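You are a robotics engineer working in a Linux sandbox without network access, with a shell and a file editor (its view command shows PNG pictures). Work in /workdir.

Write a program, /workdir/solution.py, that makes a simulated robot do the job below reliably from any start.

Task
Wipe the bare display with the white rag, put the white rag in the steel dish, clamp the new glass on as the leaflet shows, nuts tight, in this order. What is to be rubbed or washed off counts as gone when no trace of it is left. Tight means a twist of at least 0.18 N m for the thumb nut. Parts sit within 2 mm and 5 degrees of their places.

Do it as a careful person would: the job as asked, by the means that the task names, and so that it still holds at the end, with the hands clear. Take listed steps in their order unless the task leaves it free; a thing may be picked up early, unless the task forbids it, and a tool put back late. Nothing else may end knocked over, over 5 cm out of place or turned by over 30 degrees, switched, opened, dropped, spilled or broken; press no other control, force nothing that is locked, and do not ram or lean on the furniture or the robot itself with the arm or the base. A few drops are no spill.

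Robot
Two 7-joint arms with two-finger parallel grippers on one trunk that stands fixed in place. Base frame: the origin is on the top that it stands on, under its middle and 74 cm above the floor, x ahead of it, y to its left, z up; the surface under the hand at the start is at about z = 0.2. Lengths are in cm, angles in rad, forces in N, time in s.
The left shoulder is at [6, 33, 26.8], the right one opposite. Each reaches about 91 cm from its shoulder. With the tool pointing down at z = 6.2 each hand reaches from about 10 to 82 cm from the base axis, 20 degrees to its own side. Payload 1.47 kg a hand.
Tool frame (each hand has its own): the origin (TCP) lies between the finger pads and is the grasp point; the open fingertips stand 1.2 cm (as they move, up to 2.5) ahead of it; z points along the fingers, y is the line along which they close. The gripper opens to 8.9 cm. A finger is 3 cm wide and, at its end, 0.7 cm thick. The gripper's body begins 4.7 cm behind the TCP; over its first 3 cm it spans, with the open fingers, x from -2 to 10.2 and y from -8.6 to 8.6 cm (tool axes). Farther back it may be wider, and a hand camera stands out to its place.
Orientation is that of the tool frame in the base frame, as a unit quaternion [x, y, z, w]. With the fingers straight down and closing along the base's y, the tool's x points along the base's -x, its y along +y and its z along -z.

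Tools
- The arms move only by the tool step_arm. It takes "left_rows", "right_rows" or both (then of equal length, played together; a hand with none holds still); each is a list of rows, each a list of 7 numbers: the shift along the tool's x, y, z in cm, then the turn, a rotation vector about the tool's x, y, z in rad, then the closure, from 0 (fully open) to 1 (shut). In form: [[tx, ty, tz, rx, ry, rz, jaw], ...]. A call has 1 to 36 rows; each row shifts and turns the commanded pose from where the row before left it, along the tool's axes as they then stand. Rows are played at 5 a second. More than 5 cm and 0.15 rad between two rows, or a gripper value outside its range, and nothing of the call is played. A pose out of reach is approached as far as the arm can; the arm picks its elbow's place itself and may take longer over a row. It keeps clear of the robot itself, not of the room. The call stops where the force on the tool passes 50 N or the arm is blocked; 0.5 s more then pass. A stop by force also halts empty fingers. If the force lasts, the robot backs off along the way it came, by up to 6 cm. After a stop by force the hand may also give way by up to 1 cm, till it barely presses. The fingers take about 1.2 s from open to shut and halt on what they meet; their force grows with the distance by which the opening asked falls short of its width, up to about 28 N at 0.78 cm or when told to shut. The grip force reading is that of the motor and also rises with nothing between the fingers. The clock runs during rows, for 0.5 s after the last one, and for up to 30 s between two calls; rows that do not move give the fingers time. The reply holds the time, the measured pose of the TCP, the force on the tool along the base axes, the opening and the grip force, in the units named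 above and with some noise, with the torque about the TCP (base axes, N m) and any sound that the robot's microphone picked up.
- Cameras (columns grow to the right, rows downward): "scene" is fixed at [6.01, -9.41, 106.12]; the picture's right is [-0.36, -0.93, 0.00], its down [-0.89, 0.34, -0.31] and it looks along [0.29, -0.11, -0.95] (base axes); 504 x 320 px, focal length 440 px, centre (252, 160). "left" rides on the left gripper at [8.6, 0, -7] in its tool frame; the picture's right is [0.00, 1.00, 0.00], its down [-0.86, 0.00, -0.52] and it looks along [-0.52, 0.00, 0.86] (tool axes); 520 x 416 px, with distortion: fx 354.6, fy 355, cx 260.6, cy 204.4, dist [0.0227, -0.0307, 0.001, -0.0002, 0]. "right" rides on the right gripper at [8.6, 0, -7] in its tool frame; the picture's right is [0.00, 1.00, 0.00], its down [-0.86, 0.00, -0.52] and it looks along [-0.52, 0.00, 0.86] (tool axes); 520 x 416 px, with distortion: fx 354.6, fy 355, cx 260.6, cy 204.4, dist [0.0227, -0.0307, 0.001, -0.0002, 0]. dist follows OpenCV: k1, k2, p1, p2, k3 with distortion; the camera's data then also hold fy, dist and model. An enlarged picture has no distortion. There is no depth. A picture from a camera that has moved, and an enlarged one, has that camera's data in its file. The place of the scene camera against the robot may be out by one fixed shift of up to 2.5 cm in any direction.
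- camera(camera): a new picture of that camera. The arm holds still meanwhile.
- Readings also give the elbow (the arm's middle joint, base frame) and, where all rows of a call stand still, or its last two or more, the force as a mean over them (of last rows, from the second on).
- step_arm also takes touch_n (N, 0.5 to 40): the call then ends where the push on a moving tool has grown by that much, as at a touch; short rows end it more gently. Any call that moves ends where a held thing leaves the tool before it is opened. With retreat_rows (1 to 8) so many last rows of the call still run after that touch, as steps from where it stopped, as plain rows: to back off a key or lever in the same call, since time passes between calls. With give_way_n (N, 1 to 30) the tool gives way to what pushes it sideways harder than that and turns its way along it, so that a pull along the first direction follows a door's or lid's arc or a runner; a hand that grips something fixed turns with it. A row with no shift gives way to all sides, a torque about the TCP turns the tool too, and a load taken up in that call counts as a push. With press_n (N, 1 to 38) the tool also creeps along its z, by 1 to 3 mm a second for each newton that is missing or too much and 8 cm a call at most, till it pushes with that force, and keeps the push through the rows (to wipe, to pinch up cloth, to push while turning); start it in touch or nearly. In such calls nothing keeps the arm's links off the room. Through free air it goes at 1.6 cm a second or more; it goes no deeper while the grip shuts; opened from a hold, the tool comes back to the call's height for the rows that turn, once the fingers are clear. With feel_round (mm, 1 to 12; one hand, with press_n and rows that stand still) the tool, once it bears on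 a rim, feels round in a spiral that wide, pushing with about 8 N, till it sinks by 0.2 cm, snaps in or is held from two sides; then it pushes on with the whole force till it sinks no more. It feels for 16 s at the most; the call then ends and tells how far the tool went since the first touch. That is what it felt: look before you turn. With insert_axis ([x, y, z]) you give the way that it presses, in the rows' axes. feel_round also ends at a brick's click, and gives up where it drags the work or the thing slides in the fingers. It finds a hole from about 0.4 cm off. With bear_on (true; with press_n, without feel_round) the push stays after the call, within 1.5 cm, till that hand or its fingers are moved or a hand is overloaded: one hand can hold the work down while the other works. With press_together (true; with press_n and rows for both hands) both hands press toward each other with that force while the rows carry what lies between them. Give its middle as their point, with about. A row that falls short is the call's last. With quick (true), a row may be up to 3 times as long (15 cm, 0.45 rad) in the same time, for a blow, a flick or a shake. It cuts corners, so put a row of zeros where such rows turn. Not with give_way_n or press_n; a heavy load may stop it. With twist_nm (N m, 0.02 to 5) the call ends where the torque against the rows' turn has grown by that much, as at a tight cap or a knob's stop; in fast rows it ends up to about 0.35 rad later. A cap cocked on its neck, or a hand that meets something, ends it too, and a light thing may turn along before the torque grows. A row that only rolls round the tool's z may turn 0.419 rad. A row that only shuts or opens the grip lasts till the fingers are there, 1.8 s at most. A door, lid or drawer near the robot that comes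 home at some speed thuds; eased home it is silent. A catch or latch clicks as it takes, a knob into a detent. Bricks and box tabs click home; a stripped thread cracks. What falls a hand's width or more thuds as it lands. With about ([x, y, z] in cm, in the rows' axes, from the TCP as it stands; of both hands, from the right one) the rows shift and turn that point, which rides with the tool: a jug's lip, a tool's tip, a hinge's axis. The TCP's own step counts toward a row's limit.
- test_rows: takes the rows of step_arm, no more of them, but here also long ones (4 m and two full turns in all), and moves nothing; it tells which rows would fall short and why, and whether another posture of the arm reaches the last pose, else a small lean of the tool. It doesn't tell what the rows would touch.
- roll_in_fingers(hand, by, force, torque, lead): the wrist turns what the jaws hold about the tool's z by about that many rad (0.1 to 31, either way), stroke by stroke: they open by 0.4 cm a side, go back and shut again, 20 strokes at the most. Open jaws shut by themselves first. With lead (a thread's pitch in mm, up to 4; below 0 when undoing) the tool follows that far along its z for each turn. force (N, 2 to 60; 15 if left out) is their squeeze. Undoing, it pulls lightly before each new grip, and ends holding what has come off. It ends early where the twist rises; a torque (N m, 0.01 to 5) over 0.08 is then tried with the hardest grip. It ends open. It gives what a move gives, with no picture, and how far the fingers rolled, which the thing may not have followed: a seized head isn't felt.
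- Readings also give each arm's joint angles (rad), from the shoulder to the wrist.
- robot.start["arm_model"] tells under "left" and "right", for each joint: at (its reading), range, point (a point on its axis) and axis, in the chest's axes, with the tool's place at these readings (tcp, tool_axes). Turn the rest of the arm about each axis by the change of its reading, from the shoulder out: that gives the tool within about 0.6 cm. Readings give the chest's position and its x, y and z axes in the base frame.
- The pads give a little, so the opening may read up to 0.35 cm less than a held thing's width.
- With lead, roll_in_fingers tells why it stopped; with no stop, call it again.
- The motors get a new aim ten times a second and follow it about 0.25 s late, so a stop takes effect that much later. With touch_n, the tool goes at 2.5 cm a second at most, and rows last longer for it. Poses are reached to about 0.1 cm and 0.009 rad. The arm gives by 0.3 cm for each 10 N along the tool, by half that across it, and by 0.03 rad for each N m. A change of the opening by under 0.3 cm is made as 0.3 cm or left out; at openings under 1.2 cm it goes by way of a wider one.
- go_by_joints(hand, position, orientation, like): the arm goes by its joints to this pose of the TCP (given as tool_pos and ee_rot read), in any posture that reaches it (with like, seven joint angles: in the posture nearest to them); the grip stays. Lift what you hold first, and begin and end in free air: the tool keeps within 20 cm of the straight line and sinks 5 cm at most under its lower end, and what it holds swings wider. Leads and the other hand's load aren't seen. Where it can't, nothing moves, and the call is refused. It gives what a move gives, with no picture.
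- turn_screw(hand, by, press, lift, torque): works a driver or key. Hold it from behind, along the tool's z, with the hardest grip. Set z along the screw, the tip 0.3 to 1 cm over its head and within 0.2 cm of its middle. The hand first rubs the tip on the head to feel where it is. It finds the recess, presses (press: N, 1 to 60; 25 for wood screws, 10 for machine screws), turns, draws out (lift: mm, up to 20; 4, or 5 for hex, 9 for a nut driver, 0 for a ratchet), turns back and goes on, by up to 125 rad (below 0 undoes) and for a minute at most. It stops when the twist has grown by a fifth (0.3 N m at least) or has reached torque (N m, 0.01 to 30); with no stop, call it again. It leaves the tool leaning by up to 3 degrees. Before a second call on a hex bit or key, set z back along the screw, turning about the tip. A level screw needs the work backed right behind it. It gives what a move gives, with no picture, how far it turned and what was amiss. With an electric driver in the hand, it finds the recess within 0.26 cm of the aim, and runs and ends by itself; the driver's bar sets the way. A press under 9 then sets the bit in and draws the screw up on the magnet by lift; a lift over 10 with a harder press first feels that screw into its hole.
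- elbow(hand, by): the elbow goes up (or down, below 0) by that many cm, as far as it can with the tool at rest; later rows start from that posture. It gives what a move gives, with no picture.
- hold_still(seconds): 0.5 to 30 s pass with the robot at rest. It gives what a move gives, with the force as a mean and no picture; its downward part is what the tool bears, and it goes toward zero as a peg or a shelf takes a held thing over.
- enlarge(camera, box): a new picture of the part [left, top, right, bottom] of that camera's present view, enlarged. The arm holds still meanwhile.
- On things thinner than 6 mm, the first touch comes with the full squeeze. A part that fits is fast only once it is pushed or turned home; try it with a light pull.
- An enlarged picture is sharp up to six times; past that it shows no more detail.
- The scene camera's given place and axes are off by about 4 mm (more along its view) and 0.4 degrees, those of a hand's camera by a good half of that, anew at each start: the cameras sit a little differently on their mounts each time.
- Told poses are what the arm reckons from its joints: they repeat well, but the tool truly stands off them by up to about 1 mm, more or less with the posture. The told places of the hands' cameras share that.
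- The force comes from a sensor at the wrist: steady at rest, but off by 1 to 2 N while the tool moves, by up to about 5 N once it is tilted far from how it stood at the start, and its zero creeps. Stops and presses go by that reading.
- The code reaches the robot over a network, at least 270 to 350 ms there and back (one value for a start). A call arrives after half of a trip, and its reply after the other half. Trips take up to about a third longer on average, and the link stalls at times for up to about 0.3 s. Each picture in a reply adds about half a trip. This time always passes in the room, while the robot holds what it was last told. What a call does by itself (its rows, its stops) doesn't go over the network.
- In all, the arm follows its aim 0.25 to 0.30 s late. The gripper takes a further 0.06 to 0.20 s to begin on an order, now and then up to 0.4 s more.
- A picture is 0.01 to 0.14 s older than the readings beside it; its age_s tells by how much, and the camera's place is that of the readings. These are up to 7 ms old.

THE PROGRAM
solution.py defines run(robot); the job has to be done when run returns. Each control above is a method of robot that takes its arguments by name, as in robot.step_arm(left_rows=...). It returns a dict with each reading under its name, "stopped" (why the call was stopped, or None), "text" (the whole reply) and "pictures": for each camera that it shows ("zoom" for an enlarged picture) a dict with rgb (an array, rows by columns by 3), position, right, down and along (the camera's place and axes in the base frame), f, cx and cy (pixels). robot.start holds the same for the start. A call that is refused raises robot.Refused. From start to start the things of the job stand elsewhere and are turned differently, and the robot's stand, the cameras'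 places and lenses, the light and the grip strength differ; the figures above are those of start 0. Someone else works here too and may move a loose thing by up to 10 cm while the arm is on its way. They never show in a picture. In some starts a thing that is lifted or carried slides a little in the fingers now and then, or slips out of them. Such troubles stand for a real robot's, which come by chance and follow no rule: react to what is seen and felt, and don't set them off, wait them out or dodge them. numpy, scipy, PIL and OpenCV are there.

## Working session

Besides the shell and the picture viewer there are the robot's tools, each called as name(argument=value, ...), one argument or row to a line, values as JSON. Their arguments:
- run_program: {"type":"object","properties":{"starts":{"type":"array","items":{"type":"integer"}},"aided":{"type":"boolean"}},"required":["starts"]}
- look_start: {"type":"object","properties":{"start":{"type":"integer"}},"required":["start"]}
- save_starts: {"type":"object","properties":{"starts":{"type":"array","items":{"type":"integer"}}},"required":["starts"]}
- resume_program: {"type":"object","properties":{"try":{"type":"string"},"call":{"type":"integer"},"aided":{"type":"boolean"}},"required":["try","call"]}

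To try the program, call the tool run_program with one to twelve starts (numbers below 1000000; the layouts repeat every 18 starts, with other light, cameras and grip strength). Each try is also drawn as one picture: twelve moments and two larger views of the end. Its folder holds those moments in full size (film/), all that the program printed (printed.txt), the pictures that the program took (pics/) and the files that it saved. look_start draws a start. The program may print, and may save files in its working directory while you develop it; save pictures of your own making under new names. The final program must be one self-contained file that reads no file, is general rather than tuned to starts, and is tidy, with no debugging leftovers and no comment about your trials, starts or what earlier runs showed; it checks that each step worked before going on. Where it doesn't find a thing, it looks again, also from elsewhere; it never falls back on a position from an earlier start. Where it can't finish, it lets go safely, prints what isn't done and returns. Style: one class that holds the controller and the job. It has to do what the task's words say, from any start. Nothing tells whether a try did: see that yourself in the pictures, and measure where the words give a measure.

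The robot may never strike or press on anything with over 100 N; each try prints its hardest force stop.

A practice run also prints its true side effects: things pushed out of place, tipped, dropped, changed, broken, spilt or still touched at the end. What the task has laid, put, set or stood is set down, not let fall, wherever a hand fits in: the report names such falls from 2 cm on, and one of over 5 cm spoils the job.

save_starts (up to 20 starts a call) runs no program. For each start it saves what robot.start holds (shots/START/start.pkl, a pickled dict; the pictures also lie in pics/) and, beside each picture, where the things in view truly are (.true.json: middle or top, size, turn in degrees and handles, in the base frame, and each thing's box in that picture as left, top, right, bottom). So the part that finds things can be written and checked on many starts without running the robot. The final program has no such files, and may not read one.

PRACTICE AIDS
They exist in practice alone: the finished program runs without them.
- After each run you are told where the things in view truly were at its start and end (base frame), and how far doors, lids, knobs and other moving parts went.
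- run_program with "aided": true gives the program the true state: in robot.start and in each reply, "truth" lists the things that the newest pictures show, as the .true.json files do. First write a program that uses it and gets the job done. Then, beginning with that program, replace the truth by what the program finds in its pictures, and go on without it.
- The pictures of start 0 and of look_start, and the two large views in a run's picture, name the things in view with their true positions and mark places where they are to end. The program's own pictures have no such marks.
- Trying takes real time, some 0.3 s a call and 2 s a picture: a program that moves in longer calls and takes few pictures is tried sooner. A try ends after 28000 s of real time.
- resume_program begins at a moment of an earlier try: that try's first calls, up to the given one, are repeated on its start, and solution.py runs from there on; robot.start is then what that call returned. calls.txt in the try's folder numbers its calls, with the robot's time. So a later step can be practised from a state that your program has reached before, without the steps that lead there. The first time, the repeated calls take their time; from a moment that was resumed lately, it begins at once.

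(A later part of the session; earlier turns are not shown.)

```bash
cd /workdir && cat src/a_head.py src/b_geom.py src/b_parts.py
```

```text
"""Wipe a phone display, put the rag away and clamp a new cover glass onto the display.

Lengths are in cm and angles in rad. Poses are 4 x 4 matrices in the base frame. A part's own
frame lies in the middle of its underside, x along its length. The jig's frame lies in the
middle of its red bed, x toward the fixed black guide.
"""
import itertools
from types import SimpleNamespace as Record

import cv2
import numpy as np
from scipy.ndimage import distance_transform_edt
from scipy.spatial.transform import Rotation

HANDS = ("left", "right")

# The robot. An arm is "upright" (wrist nearer to the shoulder than the tool, long reach) or
# "folded" (wrist beyond the tool), which lets it work close to its own column.
ARMS = (("right", "folded"), ("left", "upright"), ("right", "upright"))
FULL_OPENING = 8.89
FINGER_BACK = ((0, 0), (0.2, 0.7), (0.4, 1.4), (0.65, 2.1), (0.9, 3), (2, 4.5), (3.4, 7))  # thickening, height
COLUMN_RADIUS = 7.5
HOVER = 9.8             # height of the TCP at which fingers and load pass over the studs
WALL_FROM_JIG = 62.0    # free room to the right of the jig
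PARKING = {ARMS[0]: (14.0, -57.0, 11.0), ARMS[1]: (28.0, 48.0, 22.0), ARMS[2]: (28.0, -56.0, 30.0)}

# The bench.
MAT = 0.2                           # height of the blue mat over the table
MAT_TINT = np.array([-0.70, 0.19])  # its log(red / green) and log(blue / green) in white light
BENCH = (0.0, -86.0, 66.0, 44.0)    # the part of the table that is searched: x, y to x, y
LOOKOUTS = ((34.0, 0.0, 32.0), (34.0, 23.0, 32.0), (35.0, -46.0, 32.0), (35.0, -22.0, 32.0))
MORE_LOOKOUTS = ((30.0, -62.0, 26.0), (44.0, -58.0, 28.0), (22.0, -8.0, 24.0), (42.0, 8.0, 28.0))
LEVELS = np.arange(MAT, 5.1, 0.8)   # heights at which a thing is sought once it has fallen or been moved
LEAFLET = Record(width=42.0, height=26.7, slope=np.radians(63))

# The jig.
JIG_TOP = 1.4
JIG_MARK = np.array([(x, y, 0.0) for x in (4.2, 4.6, 5.0) for y in (3.8, 4.1, 4.4)])  # its orange triangle
GUIDE_ALONG = 6.515
STUD = Record(along=9.6, tip=5.7, pitch_mm=1.0)
TIGHT_NUT = Record(seat=4.2, torque=0.27)


def wrap(angle):
    return (angle + np.pi) % (2 * np.pi) - np.pi


def frame(position=(0, 0, 0), turn=(0, 0, 0)):
    """The pose with this position and rotation vector."""
    pose = np.eye(4)
    pose[:3, :3] = cv2.Rodrigues(np.array(turn, float))[0]
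    pose[:3, 3] = position
    return pose


def level(x, y, z, heading=0.0):
    """The pose of something that lies flat."""
    return frame((x, y, z), (0, 0, heading))


def pointing_down(x, y, z, heading):
    """A tool pose with the fingers down and the hand's camera on the side of heading."""
    return level(x, y, z, heading) @ frame(turn=(np.pi, 0, 0))


def lifted(pose, by):
    return frame((0, 0, by)) @ pose


def at_height(pose, z):
    return lifted(pose, z - pose[2, 3])


def heading_of(pose):
    return float(np.arctan2(pose[1, 0], pose[0, 0]))


def flat(pose):
    return level(*pose[:3, 3], heading_of(pose))


def tilt_of(pose):
    return float(np.arccos(min(1.0, abs(pose[2, 2]))))


def turn_of(pose):
    return Rotation.from_matrix(pose[:3, :3]).as_rotvec()


def inverse(pose):
    return np.linalg.inv(pose)


def apply(pose, points):
    return np.asarray(points, float) @ pose[:3, :3].T + pose[:3, 3]


def apart(a, b):
    """The level distance between two poses."""
    return float(np.hypot(*(a[:2, 3] - b[:2, 3])))


def distance_to(outline, points):
    """How far level points lie outside an outline; below zero within it."""
    corners = np.reshape(outline, (-1, 2))
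    sides = np.roll(corners, -1, 0) - corners
    ways = points[..., None, :] - corners
    share = np.clip((ways * sides).sum(-1) / np.maximum((sides ** 2).sum(-1), 1e-9), 0, 1)
    distance = np.linalg.norm(ways - share[..., None] * sides, axis=-1).min(-1)
    crosses = (ways[..., 1] < 0) != (ways[..., 1] < sides[:, 1])
    ahead = (ways[..., 0] * sides[:, 1] < ways[..., 1] * sides[:, 0]) == (sides[:, 1] > 0)
    return np.where((crosses & ahead).sum(-1) % 2, -distance, distance)


def fingertip(opening):
    """How far the fingertips stand ahead of the TCP; they swing on links of 5.5 cm."""
    return np.sqrt(5.5 ** 2 - (3.5465 - (FULL_OPENING - opening) / 2) ** 2) - 3.004


def mounted(view, mount):
    """The camera's true pose, given how it sits off its told place on the tool."""
    return view.tool @ mount @ inverse(view.tool) @ view.told


def project(view, points, camera=None):
    """The pixels at which points of the base frame are seen."""
    seen = apply(inverse(view.camera if camera is None else camera), points)
    depth = np.maximum(seen[..., 2], 0.1)
    x, y = seen[..., 0] / depth, seen[..., 1] / depth
    k1, k2, p1, p2, k3 = view.lens
    r = np.minimum(x * x + y * y, 1.2)
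    scale = 1 + r * (k1 + r * (k2 + r * k3))
    bent = [x * scale + 2 * p1 * x * y + p2 * (r + 2 * x * x), y * scale + p1 * (r + 2 * y * y) + 2 * p2 * x * y]
    return np.stack(bent, -1) * view.focal + view.centre


# ---------------------------------------------------------------------- the parts


def slab(length, width, radius=0.0, x=0.0):
    """The corners of a rounded rectangle, anticlockwise."""
    corners = []
    for quarter, (sx, sy) in enumerate(((1, 1), (-1, 1), (-1, -1), (1, -1))):
        for angle in (quarter + np.linspace(0, 1, 5 if radius else 1)) * np.pi / 2:
            corners.append((x + sx * (length / 2 - radius) + radius * np.cos(angle),
                            sy * (width / 2 - radius) + radius * np.sin(angle)))
    return np.array(corners)


def disc(diameter, x=0.0, y=0.0, sides=32):
    angles = np.arange(sides) * 2 * np.pi / sides
    return np.c_[np.cos(angles), np.sin(angles)] * diameter / 2 / np.cos(np.pi / sides) + (x, y)


def bore(diameter, x=0.0, y=0.0):
    return disc(diameter, x, y, 16)[::-1]


def edge_points(polygons, z):
    """Points on polygons at height z, each with the direction that leads out of its polygon."""
    points, normals = [], []
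    for corners in polygons:
        for start, side in zip(corners, np.roll(corners, -1, 0) - corners):
            length = np.linalg.norm(side)
            count = int(np.ceil(length / 0.4))
            points += [(*(start + side * (step + 0.5) / count), z) for step in range(count)]
            normals += [(side[1] / length, -side[0] / length, 0.0)] * count
    return np.array(points), np.array(normals)


def make_kind(name, colour, outline, height, marks=(), **more):
    """What is known of one kind of thing.

    To see it: marks, further edges on its top; patches, the colours and shapes by which it is found;
    wall, how far down its sides reach; channels, the mixes of red, green and blue that show its edges;
    period, the turn after which it looks the same (0 if it is round); rests, the height at which it lies;
    sure, the merit from which a sighting counts; squeezed, its other shape in the fingers.
    To handle it: held, its width between the fingers; bite, how far over its underside the fingertips
    stay; offsets, how far off its middle it may be taken, the best first; entry, the height at which
    it meets the jig; home, the height under which it has gone in; seat, the height at which it ends.
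    """
    points, normals = edge_points([outline, *marks], height)
    size = (*np.ptp(outline, axis=0), height)
    kind = Record(name=name, outline=outline, size=size, points=points, normals=normals,
                  rim=len(edge_points([outline], height)[0]), patches=[(colour, [outline, *marks])], wall=height,
                  channels=np.eye(3), period=np.pi, rests=MAT, sure=1.4, borne=0.72, squeezed=None, soft=False,
                  solids=[(outline, height)], held=size[1], squeeze=0.6, offsets=(0.0, 1.3, -1.3, 2.6, -2.6))
    vars(kind).update(more)
    return kind


PHONE = slab(12.4, 5.7, 0.6)
TAB = slab(0.6, 3.04, x=-5.77)
FORK = np.array([(-1.62, -3.4), (1.62, -3.4), (1.62, -2.88), (0.26, -2.88),
                 (0.26, 2.88), (1.62, 2.88), (1.62, 3.4), (-1.62, 3.4)])

BED = make_kind("jig", "red", slab(11.2, 4.6), 0.4, rests=JIG_TOP, wall=0.0, channels=np.array([[1.0], [-1], [0]]))
RAG = make_kind("rag", "cloth", disc(5.4), 2.2, period=0, soft=True, sure=1.6, held=0.95, squeeze=0.95, bite=0.6, offsets=(0.0,))
SPREAD_RAG = make_kind("rag", "cloth", slab(8.0, 6.4), 1.0, soft=True, sure=1.6, held=0.95, squeeze=0.95, bite=0.15, offsets=(0.0,))
DISH = make_kind("dish", "grey", slab(12.5, 10.0, 1.3), 2.2, sure=1.1, borne=0.45,
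                 solids=[(slab(12.5, 10.0), 0.4)] + [(slab(12.5, 0.8) + (0, y), 2.2) for y in (-4.6, 4.6)]
                 + [(slab(0.8, 10.0, x=x), 2.2) for x in (-5.85, 5.85)])
GUIDE = make_kind("end guide", "blue", FORK, 1.2, [bore(0.55, -0.69, y) for y in (-2, 2)], period=2 * np.pi,
                  sure=1.2, bite=0.3, offsets=(0.0,), entry=2.6, home=1.8, seat=JIG_TOP)
DISPLAY = make_kind("display", "black", PHONE, 0.3, [TAB], patches=[("black", [PHONE]), ("orange", [TAB])],
                    period=2 * np.pi, rests=1.3, sure=1.05, bite=-0.18, entry=2.6, home=2.25, seat=1.8)
GLASS = make_kind("glass", "white", PHONE, 0.2, [slab(10.4, 5.08)[::-1]], rests=1.3, bite=-0.27,
                  entry=2.6, home=2.47, seat=2.1)
PAD = make_kind("pad", "red", slab(12.2, 5.5, 0.6), 0.75, borne=0.6, bite=0.15, entry=2.6, home=2.44, seat=2.27,
                squeezed=make_kind("pad", "red", slab(12.2, 5.35, 0.6), 0.75))
PLATE = make_kind("pressure plate", "dark", slab(22.0, 5.0), 0.8, [bore(0.74, x) for x in (-STUD.along, STUD.along)],
                  squeeze=0.9, bite=0.15, offsets=(2.4, -2.4, 4.0, -4.0, 5.5, -5.5, 7.0, -7.0), entry=STUD.tip, home=3.3, seat=2.9)
WASHER = make_kind("washer", "white", disc(2.0), 0.5, [bore(0.67)], period=0, sure=1.35, bite=0.0,
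                   offsets=(0.0, 0.7, -0.7), entry=STUD.tip, home=4.1, seat=3.7)
NUT = make_kind("nut", "brass", disc(2.67), 1.4, [bore(0.68)], period=0, wall=1.0, sure=1.1, borne=0.3, held=2.7, bite=0.3,
                offsets=(0.0, 0.7, -0.7), entry=STUD.tip, home=5.2, seat=4.8)
```

```bash
cd /workdir && cat src/b_sight.py
```

```text
# ---------------------------------------------------------------------- pictures


def ramp(value, low, high):
    return np.clip((value - low) / (high - low), 0, 1)


def sample(image, pixels):
    """The image's values at these pixels; 0 outside."""
    flat = np.asarray(pixels, np.float32)
    if flat.ndim != 3:
        flat = flat.reshape(-1, 1, 2)
    values = np.concatenate([cv2.remap(image, flat[first:first + 30000], None, cv2.INTER_LINEAR)
                             for first in range(0, len(flat), 30000)])
    return values.reshape(np.shape(pixels)[:-1] + image.shape[2:])


def tints(rgb):
    """log(red / green), log(blue / green) and log(green) of each pixel."""
    red, green, blue = np.log(cv2.GaussianBlur(rgb, (0, 0), 0.8) + 4).transpose(2, 0, 1)
    return red - green, blue - green, green


def colour_cast(rgb):
    """The camera's tint, judged by the mat; None if too little of the mat shows."""
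    red, blue, green = tints(rgb)
    mat = (red < -0.4) & (blue > 0) & (blue < 0.42) & (green > 3.5)
    return np.array([np.median(red[mat]), np.median(blue[mat])]) - MAT_TINT if mat.mean() > 0.15 else None


def colour_maps(view):
    """For each colour by which things are told apart, how much each pixel has of it (0 to 1)."""
    red, blue, green = tints(view.rgb)
    red, blue = red - np.float32(view.cast[0]), blue - np.float32(view.cast[1])
    small = cv2.resize(np.where(view.free > 0, green, np.median(green)), None, fx=0.25, fy=0.25)
    ground = cv2.medianBlur((small * 40).astype(np.uint8), 41).astype(np.float32) / 40
    light = green - cv2.resize(ground, green.shape[::-1])
    span = int(np.clip(2.5 * view.focal[0] / view.camera[2, 3], 15, 70)) | 1
    shade = green - cv2.resize(cv2.morphologyEx(small, cv2.MORPH_CLOSE, np.ones((span, span))), green.shape[::-1])
    grey = ramp(np.hypot(red, blue), 0.5, 0.25)
    azure = ramp(blue + 0.27 * red, 0.08, 0.2)
    return {"red": ramp(red, 0.35, 0.7) * ramp(blue, -0.85, -0.6),
            "brass": ramp(blue, -0.35, -0.6) * ramp(red, 0.7, 0.55),
            "orange": ramp(red, 0.3, 0.55) * ramp(blue, -0.5, -0.75),
            "blue": azure * ramp(light, -1.6, -1.2),
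            "mat": ramp(red, -0.3, -0.55) * (1 - azure),
            "grey": grey * ramp(light, -0.9, -0.5),
            "cloth": grey * ramp(red - blue, 0.04, 0.11) * ramp(light, -0.9, -0.5),
            "white": grey * ramp(light, 0.0, 0.3),
            "dark": grey * ramp(shade, -0.35, -0.75),
            "black": ramp(shade, -0.8, -1.5)}


def hide(view, points):
    """Take what a solid with these corners covers out of the view."""
    ahead = apply(inverse(view.camera), points)[:, 2] > 1.0
    if ahead.sum() > 2:
        pixels = np.clip(project(view, np.asarray(points)[ahead]), -5000, 5000)
        cv2.fillConvexPoly(view.free, cv2.convexHull(pixels.astype(np.int32)), 0.0)


def from_above(views, colour, z, window, cell):
    """A colour's map on the level z, merged from the views. What none of them shows is filled in."""
    x, y = np.meshgrid(np.arange(window[0], window[2], cell), np.arange(window[1], window[3], cell))
    points = np.stack([x, y, np.full_like(x, z)], -1)
    total, weights = np.zeros(x.shape, np.float32), np.zeros(x.shape, np.float32)
    for view in views:
        pixels = project(view, points)
        distance = np.linalg.norm(points - view.camera[:3, 3], axis=-1)
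        weight = (sample(view.free, pixels) > 0.99) * (40 / distance).astype(np.float32) ** 8
        total += weight * sample(view.colours[colour], pixels)
        weights += weight
    nearest = distance_transform_edt(weights == 0, return_distances=False, return_indices=True)
    return (total / np.maximum(weights, 1e-6))[tuple(nearest)]


def stencil(polygons, heading, cell):
    """A filter that gives the mean just inside a shape less the mean just outside it."""
    half = int((max(np.linalg.norm(corners, axis=1).max() for corners in polygons) + 1) / cell)
    fine = np.zeros((4 * (2 * half + 1),) * 2, np.uint8)
    turn = level(0, 0, 0, heading)[:2, :2]
    cv2.fillPoly(fine, [np.round(((corners @ turn.T / cell + half) * 4 + 1.5) * 8).astype(np.int32)
                        for corners in polygons], 1, shift=3)
    bands = []
    for region, start, end in ((fine, 0.04, 0.7), (1 - fine, 0.15, 0.7)):
        depth = cv2.distanceTransform(region, cv2.DIST_L2, 3) * cell / 4
        band = cv2.resize(((depth > start) & (depth < end)).astype(np.float32), None, fx=0.25, fy=0.25,
                          interpolation=cv2.INTER_AREA)
        bands.append(band / band.sum())
    return bands[0] - bands[1]


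def matches(views, patches, z, headings, window, cell, most):
    """The level poses at which coloured shapes match the views best, as (score, pose)."""
    maps = [from_above(views, colour, z, window, cell) for colour, _ in patches]
    best, turns = np.full(maps[0].shape, -1.0, np.float32), np.zeros(maps[0].shape)
    for heading in headings:
        score = sum(cv2.filter2D(value, -1, stencil(polygons, heading, cell), borderType=cv2.BORDER_REPLICATE)
                    for value, (_, polygons) in zip(maps, patches)) / len(patches)
        turns[score > best] = heading
        best = np.maximum(best, score)
    found = []
    for _ in range(most):
        row, column = np.unravel_index(best.argmax(), best.shape)
        found.append((float(best[row, column]),
                      level(window[0] + column * cell, window[1] + row * cell, z, turns[row, column])))
        cv2.circle(best, (int(column), int(row)), int(1.8 / cell), -1.0, -1)
    return found


def visible_edges(view, kind, pose):
    """The points of a thing's edges that the camera sees, in its own frame, with their directions.

    Where a side shows, its foot is the outline and its top a crease, which is fainter.
    """
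    points, normals = kind.points.copy(), kind.normals
    towards = apply(inverse(pose), view.camera[:3, 3]) - points
    lean = (towards * normals).sum(1) / np.linalg.norm(towards, axis=1)
    side = lean * kind.wall * pixels_per_cm(view, pose) * (np.arange(len(points)) < kind.rim)
    crease = side > 2.5
    points[(side > 0) & ~crease, 2] -= kind.wall
    feet = points[crease] - (0, 0, kind.wall)
    return np.r_[points, feet], np.r_[normals, normals[crease]], np.r_[crease, np.zeros(len(feet), bool)]


def edge_pixels(view, pose, points, normals):
    """Where edge points are seen, and the direction across the edge in the picture."""
    pixels = project(view, apply(pose, points))
    along = project(view, apply(pose, points + 0.01 * np.cross((0, 0, 1), normals))) - pixels
    return pixels, along[:, ::-1] * (1, -1) / np.linalg.norm(along, axis=1, keepdims=True)


def pixels_per_cm(view, pose):
    return view.focal[0] / max(apply(inverse(view.camera), pose[:3, 3])[2], 3.0)


def best_of(views, kind, pose, moves, blur):
    """Of the pose's variants, the one whose edges lie on the most edges of the pictures."""
    poses, merits = pose @ np.array(moves), 0
    for view in views:
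        points, normals, crease = visible_edges(view, kind, pose)
        across = edge_pixels(view, pose, points, normals)[1]
        sigma = max(1.0, blur * pixels_per_cm(view, pose))
        smooth = cv2.GaussianBlur(view.rgb, (0, 0), sigma)
        scale = sigma * 2.5 / (smooth.mean(2, keepdims=True) + 15) * view.free[..., None]
        right, down = (cv2.Sobel(smooth, -1, dx, 1 - dx, scale=1 / 8) * scale for dx in (1, 0))
        pixels = project(view, points @ poses[:, :3, :3].transpose(0, 2, 1) + poses[:, None, :3, 3])
        step = np.linalg.norm(sample(right, pixels) * across[:, :1] + sample(down, pixels) * across[:, 1:], axis=-1)
        merits += step / (step + 0.4) @ np.where(crease, 0.5, 1.0)
    return poses[merits.argmax()]


def find_edges(view, kind, pose, reach):
    """Look across each model edge for the picture's edge, up to reach cm away."""
    points, normals, crease = visible_edges(view, kind, pose)
    pixels, across = edge_pixels(view, pose, points, normals)
    reach = max(1.5, reach * pixels_per_cm(view, pose))
    offsets = np.arange(-np.ceil(reach) - 2, np.ceil(reach) + 2.1, 0.5)
    lines = pixels[:, None] + offsets[None, :, None] * across[:, None]
    aside = across[:, None, ::-1] * (1, -1)
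    profile = sum(sample(view.smooth, lines + shift * aside) for shift in (-1.5, 0, 1.5)) / 3
    step = np.linalg.norm((profile[:, 4:] - profile[:, :-4]) @ kind.channels, axis=-1)
    step /= profile.mean((1, 2))[:, None] + 15
    offsets = offsets[2:-2]
    peak = (step[:, 1:-1] >= step[:, :-2]) & (step[:, 1:-1] > step[:, 2:])
    merit = peak * np.sqrt(step[:, 1:-1]) * np.exp(-(offsets[1:-1] / reach) ** 2)
    rows, at = np.arange(len(points)), merit.argmax(1) + 1
    before, top, after = (step[rows, at + shift] for shift in (-1, 0, 1))
    offset = offsets[at] + 0.25 * (before - after) / np.minimum(before - 2 * top + after, -1e-6)
    seen = sample(view.free, lines).min(1) > 0.99
    strength = seen * (merit.max(1) > 0) * ramp(top, 0.04, 0.25) * np.where(crease, 0.4, 1.0)
    return Record(points=points, across=across, found=pixels + offset[:, None] * across, offset=offset,
                  weight=strength, seen=seen, crease=crease)


def misfit(view, pose, edges, camera=None):
    return ((project(view, apply(pose, edges.points), camera) - edges.found) * edges.across).sum(1)


def adjust(errors, weights, values, spread, slack):
    """Robust least squares for values that are expected within spread of zero."""
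    for _ in range(3):
        error = errors(values)
        slopes = np.transpose([(errors(values + 1e-4 * unit) - error) / 1e-4 for unit in np.eye(len(values))])
        weight = weights / (1 + (error / slack) ** 2) ** 2 / slack ** 2 / 4
        values = values - np.linalg.solve(slopes.T * weight @ slopes + np.diag(spread ** -2.0),
                                          slopes.T @ (weight * error) + values / spread ** 2)
    return values


def fit(views, kind, guess, spread, start=None):
    """Refine a thing's pose on the views' edges. spread: how far off the guess may be (x, y, z, turns).

    Returns the pose, the share of its edges in view and the share of those that the pictures bear out.
    """
    def pose_of(values):
        return guess @ frame(values[:3], values[3:])

    offset = np.eye(4) if start is None else inverse(guess) @ start
    values, scale = np.r_[offset[:3, 3], turn_of(offset)], pixels_per_cm(views[0], guess)
    for reach in (0.25, 0.15, 0.08, 0.05):
        edges = [find_edges(view, kind, pose_of(values), reach) for view in views]
        values = adjust(lambda v: np.concatenate([misfit(view, pose_of(v), e) for view, e in zip(views, edges)]),
                        np.concatenate([e.weight for e in edges]), values, np.array(spread),
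                        max(0.7, 0.5 * reach * scale))
    edges = [find_edges(view, kind, pose_of(values), 0.05) for view in views]
    seen = np.concatenate([e.seen[~e.crease] for e in edges])
    borne = np.concatenate([((e.weight > 0.2) & (np.abs(e.offset) < max(1.0, 0.05 * scale)))[~e.crease]
                            for e in edges])
    return Record(kind=kind, pose=pose_of(values), seen=seen.mean(), support=borne.sum() / max(seen.sum(), 1))


def mat_in(views):
    """The corners of the mat, the largest blue patch on the bench."""
    cell = 0.25
    count, labels = cv2.connectedComponents((from_above(views, "mat", MAT, BENCH, cell) > 0.5).astype(np.uint8))
    if count < 2:
        raise RuntimeError("the mat was not found")
    mat = labels == 1 + np.bincount(labels.ravel())[1:].argmax()
    near, right, far, left = (cell * np.percentile(side[side.any(1)].argmax(1), 20)
                              for side in (mat, mat.T, mat[:, ::-1], mat.T[:, ::-1]))
    x0, y0, x1, y1 = np.add(BENCH, (near, right, -far, -left)) - cell / 2
    return np.array([(x0, y0), (x1, y0), (x1, y1), (x0, y1)])


def rags_in(views, window, z):
    """Patches of cloth of the rag's size, folded or spread."""
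    cloth = from_above(views, "cloth", z + 1.3, window, 0.2)
    mask = cv2.morphologyEx((cloth > 0.6).astype(np.uint8), cv2.MORPH_OPEN, np.ones((7, 7)))
    found = []
    for outline in cv2.findContours(mask, cv2.RETR_EXTERNAL, cv2.CHAIN_APPROX_NONE)[0]:
        middle, sides, degrees = cv2.minAreaRect(outline)
        area = cv2.contourArea(outline) * 0.2 ** 2
        if 12 < area < 75 and max(sides) * 0.2 < 13:
            pose = level(*(np.array(middle) * 0.2 + window[:2]), z, np.radians(degrees + 90 * (sides[1] > sides[0])))
            rim = apply(pose, np.c_[slab(max(sides) * 0.2, min(sides) * 0.2, 1.0), np.full(20, 1.3)])
            found.append(Record(kind=SPREAD_RAG if area > 31 else RAG, pose=pose, area=area,
                                score=cloth[cv2.fillPoly(0 * mask, [outline], 1) > 0].mean(),
                                support=area / np.prod(sides) / 0.2 ** 2,
                                seen=max(sample(view.free, project(view, rim)).mean() for view in views)))
    return [patch for patch in found if patch.seen > 0.7]


def sightings(views, kind, near=None, reach=None, most=1, any_turn=True):
    """The likeliest places of a kind of thing, anywhere on the bench or within reach of a pose."""
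    window, cell, z = BENCH, 0.2, kind.rests
    if near is not None:
        half = reach + np.hypot(*kind.size[:2]) / 2 + 1
        window, z = (*(near[:2, 3] - half), *(near[:2, 3] + half)), near[2, 3]
        cell = float(np.clip(half / 90, 0.06, 0.2))
    if kind.soft:
        return rags_in(views, window, z)
    step = 0.5 / max(kind.size)
    if not kind.period:
        headings = [0.0]
    else:
        headings = np.arange(0, kind.period, step) if any_turn else heading_of(near) + np.arange(-3, 4) * step
    found = []
    for score, pose in matches(views, kind.patches, z + kind.size[2], headings, window, cell, most):
        pose = at_height(pose, z)
        view = min(views, key=lambda v: 100 * (1 - find_edges(v, kind, pose, 0.1).seen.mean())
                   + np.linalg.norm(v.camera[:3, 3] - pose[:3, 3]))
        found.append(fit([view], kind, pose, (0.3, 0.3, 0.15, 0.02, 0.02, 0.1)))
        found[-1].score = score
    return found


def refound(view, kind, last):
    """A thing's pose by its edges alone, close to where it last was; for when glare hides its colour."""
    shifts = np.arange(-0.72, 0.73, 0.12)
    moves = [level(x, y, 0, turn) for x in shifts for y in shifts for turn in ((-0.03, 0, 0.03) if kind.period else (0,))]
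    return fit([view], kind, best_of([view], kind, last, moves, 0.08), (0.3, 0.3, 0.15, 0.02, 0.02, 0.05))


def contrast(views, kind, pose):
    """How much more of its colours a thing shows just inside its edges than just outside."""
    steps = []
    for view, (colour, polygons) in itertools.product(views, kind.patches):
        points, normals = edge_points(polygons, kind.size[2])
        inside, outside = (sample(view.colours[colour], project(view, apply(pose, points + depth * normals))).mean()
                           for depth in (-0.2, 0.4))
        steps.append(inside - outside)
    return float(np.mean(steps))


def rough_poses(views, kind, near, taken):
    """Level poses at several heights about a place that match the views best, away from places that are taken."""
    half = 9 + np.hypot(*kind.size[:2]) / 2
    window, cell = (*(near[:2, 3] - half), *(near[:2, 3] + half)), min(0.2, kind.size[1] / 16)
    headings = np.arange(0, kind.period, 0.7 / kind.size[0]) if kind.period else [0.0]
    found = [(score, at_height(pose, z)) for z in LEVELS
             for score, pose in matches(views, kind.patches, z + kind.size[2], headings, window, cell, 1 + len(taken))
             if score > 0.2 and all(apart(pose, other) > 2.5 for other in taken)]
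    return [pose for _, pose in sorted(found, key=lambda match: 0.02 * apart(match[1], near) - match[0])[:4]]


def tumbled(views, kind, guess):
    """Two sightings from a rough pose: one that is level, and one that may be aslant, which counts for less."""
    chance, pose = np.random.default_rng(0), guess
    spread = np.array([0.4, 0.4, 0.5, 0.16, min(0.16, 1.2 / kind.size[0]), 0.06])
    for scale in (1.0, 1.0, 0.8, 0.6, 0.45, 0.3, 0.2, 0.12):
        moves = [frame(step[:3], step[3:]) for step in chance.normal(size=(400, 6)) * scale * spread]
        pose = best_of(views, kind, pose, [np.eye(4), *moves], (0.03 + 0.22 * scale) * min(1.0, kind.size[1] / 5))
    for start, play, doubt in ((guess, 0.001, 0.0), (pose, 0.05, 0.05)):
        start = max((start, start @ level(0, 0, 0, np.pi)), key=lambda either: contrast(views, kind, either))
        seen = fit(views, kind, start, (0.3, 0.3, 0.3, play, play, 0.05))
        seen.score = contrast(views, kind, seen.pose) - doubt
        yield seen


def face_of(views, pose):
    """The brightness of the display's face, 20 cells a cm. The darkest view counts, which removes glare."""
    x, y = np.meshgrid(np.arange(-5.2, 5.6, 0.05), np.arange(-2.5, 2.5, 0.05))
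    faces = []
    for view in views:
        pixels = project(view, apply(refound(view, DISPLAY, pose).pose, np.stack([x, y, 0 * x + DISPLAY.size[2]], -1)))
        faces.append(np.where(sample(view.free, pixels) > 0.99, sample(view.rgb.mean(2), pixels), 255))
    return np.min([cv2.GaussianBlur(face.astype(np.float32), (0, 0), 3) for face in faces], 0)


def smear_left(before, after):
    """How much of the smear's mottled pattern still shows on the face where it shows most (0 to 1)."""
    plain = cv2.erode(((before < 90) & (after < 45)).astype(np.float32), np.ones((17, 17)))

    def mean(values, reach):
        return cv2.GaussianBlur(plain * values, (0, 0), reach)

    old, new = (face - mean(face, 4) / (mean(1, 4) + 1e-6) for face in (before, after))
    shared, whole, fresh = mean(old * new, 12), mean(old * old, 12), mean(new * new, 12)
    return float((np.maximum(shared, 0) ** 3 / (whole + 0.3 * whole.mean() + 0.01) ** 2 / (fresh + 0.01)).max())


def held_pose(view, kind, expected):
    """How a thing sits between the fingers, where it may have slid or tipped."""
    about = frame((*apply(inverse(expected), view.tool[:3, 3])[:2], kind.size[2] / 2))
    rolls = (0,) if kind.period else (-0.24, -0.12, 0, 0.12, 0.24)
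    pitches = np.arange(-8, 9) * min(0.05, 0.3 / kind.size[0])
    moves = [frame((x, 0, z)) @ about @ frame(turn=(roll, pitch, 0)) @ inverse(about)
             for x in np.arange(-1, 1.01, 0.1) for z in (-0.4, -0.2, 0, 0.2) for pitch in pitches for roll in rolls]
    spread = (0.5, 0.15, 0.15, 0.02 if kind.period else 0.1, 0.1, 0.02)
    found = [fit([view], kind, expected, spread, start) for start in (None, best_of([view], kind, expected, moves, 0.05))]
    return found[1] if found[1].support > found[0].support + 0.03 else found[0]


def calibrate(views, bed):
    """From views of the jig's bed from opposite sides: where it lies and how the camera sits on the hand."""
    def unpack(values):
        return bed @ level(values[0], values[1], 0, values[2]), frame(values[3:6], values[6:])

    def errors(values):
        pose, mount = unpack(values)
        return np.concatenate([misfit(view, pose, e, mounted(view, mount)) for view, e in zip(views, edges)])

    values, spread = np.zeros(9), np.array([1.0, 1.0, 0.1, 0.3, 0.3, 0.3, 0.006, 0.006, 0.006])
    edges = [find_edges(view, BED, sightings([view], BED, bed, 2.0, any_turn=False)[0].pose, 0.05) for view in views]
    for slack in (20.0, 6.0, 2.0, 0.7):
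        values = adjust(errors, np.concatenate([e.weight for e in edges]), values, spread, slack)
        for view in views:
            view.camera = mounted(view, unpack(values)[1])
        edges = [find_edges(view, BED, unpack(values)[0], min(0.4, slack / 10)) for view in views]
    agree = np.abs(errors(values))[np.concatenate([e.seen for e in edges])] < 1.5
    return *unpack(values), agree.mean()
```

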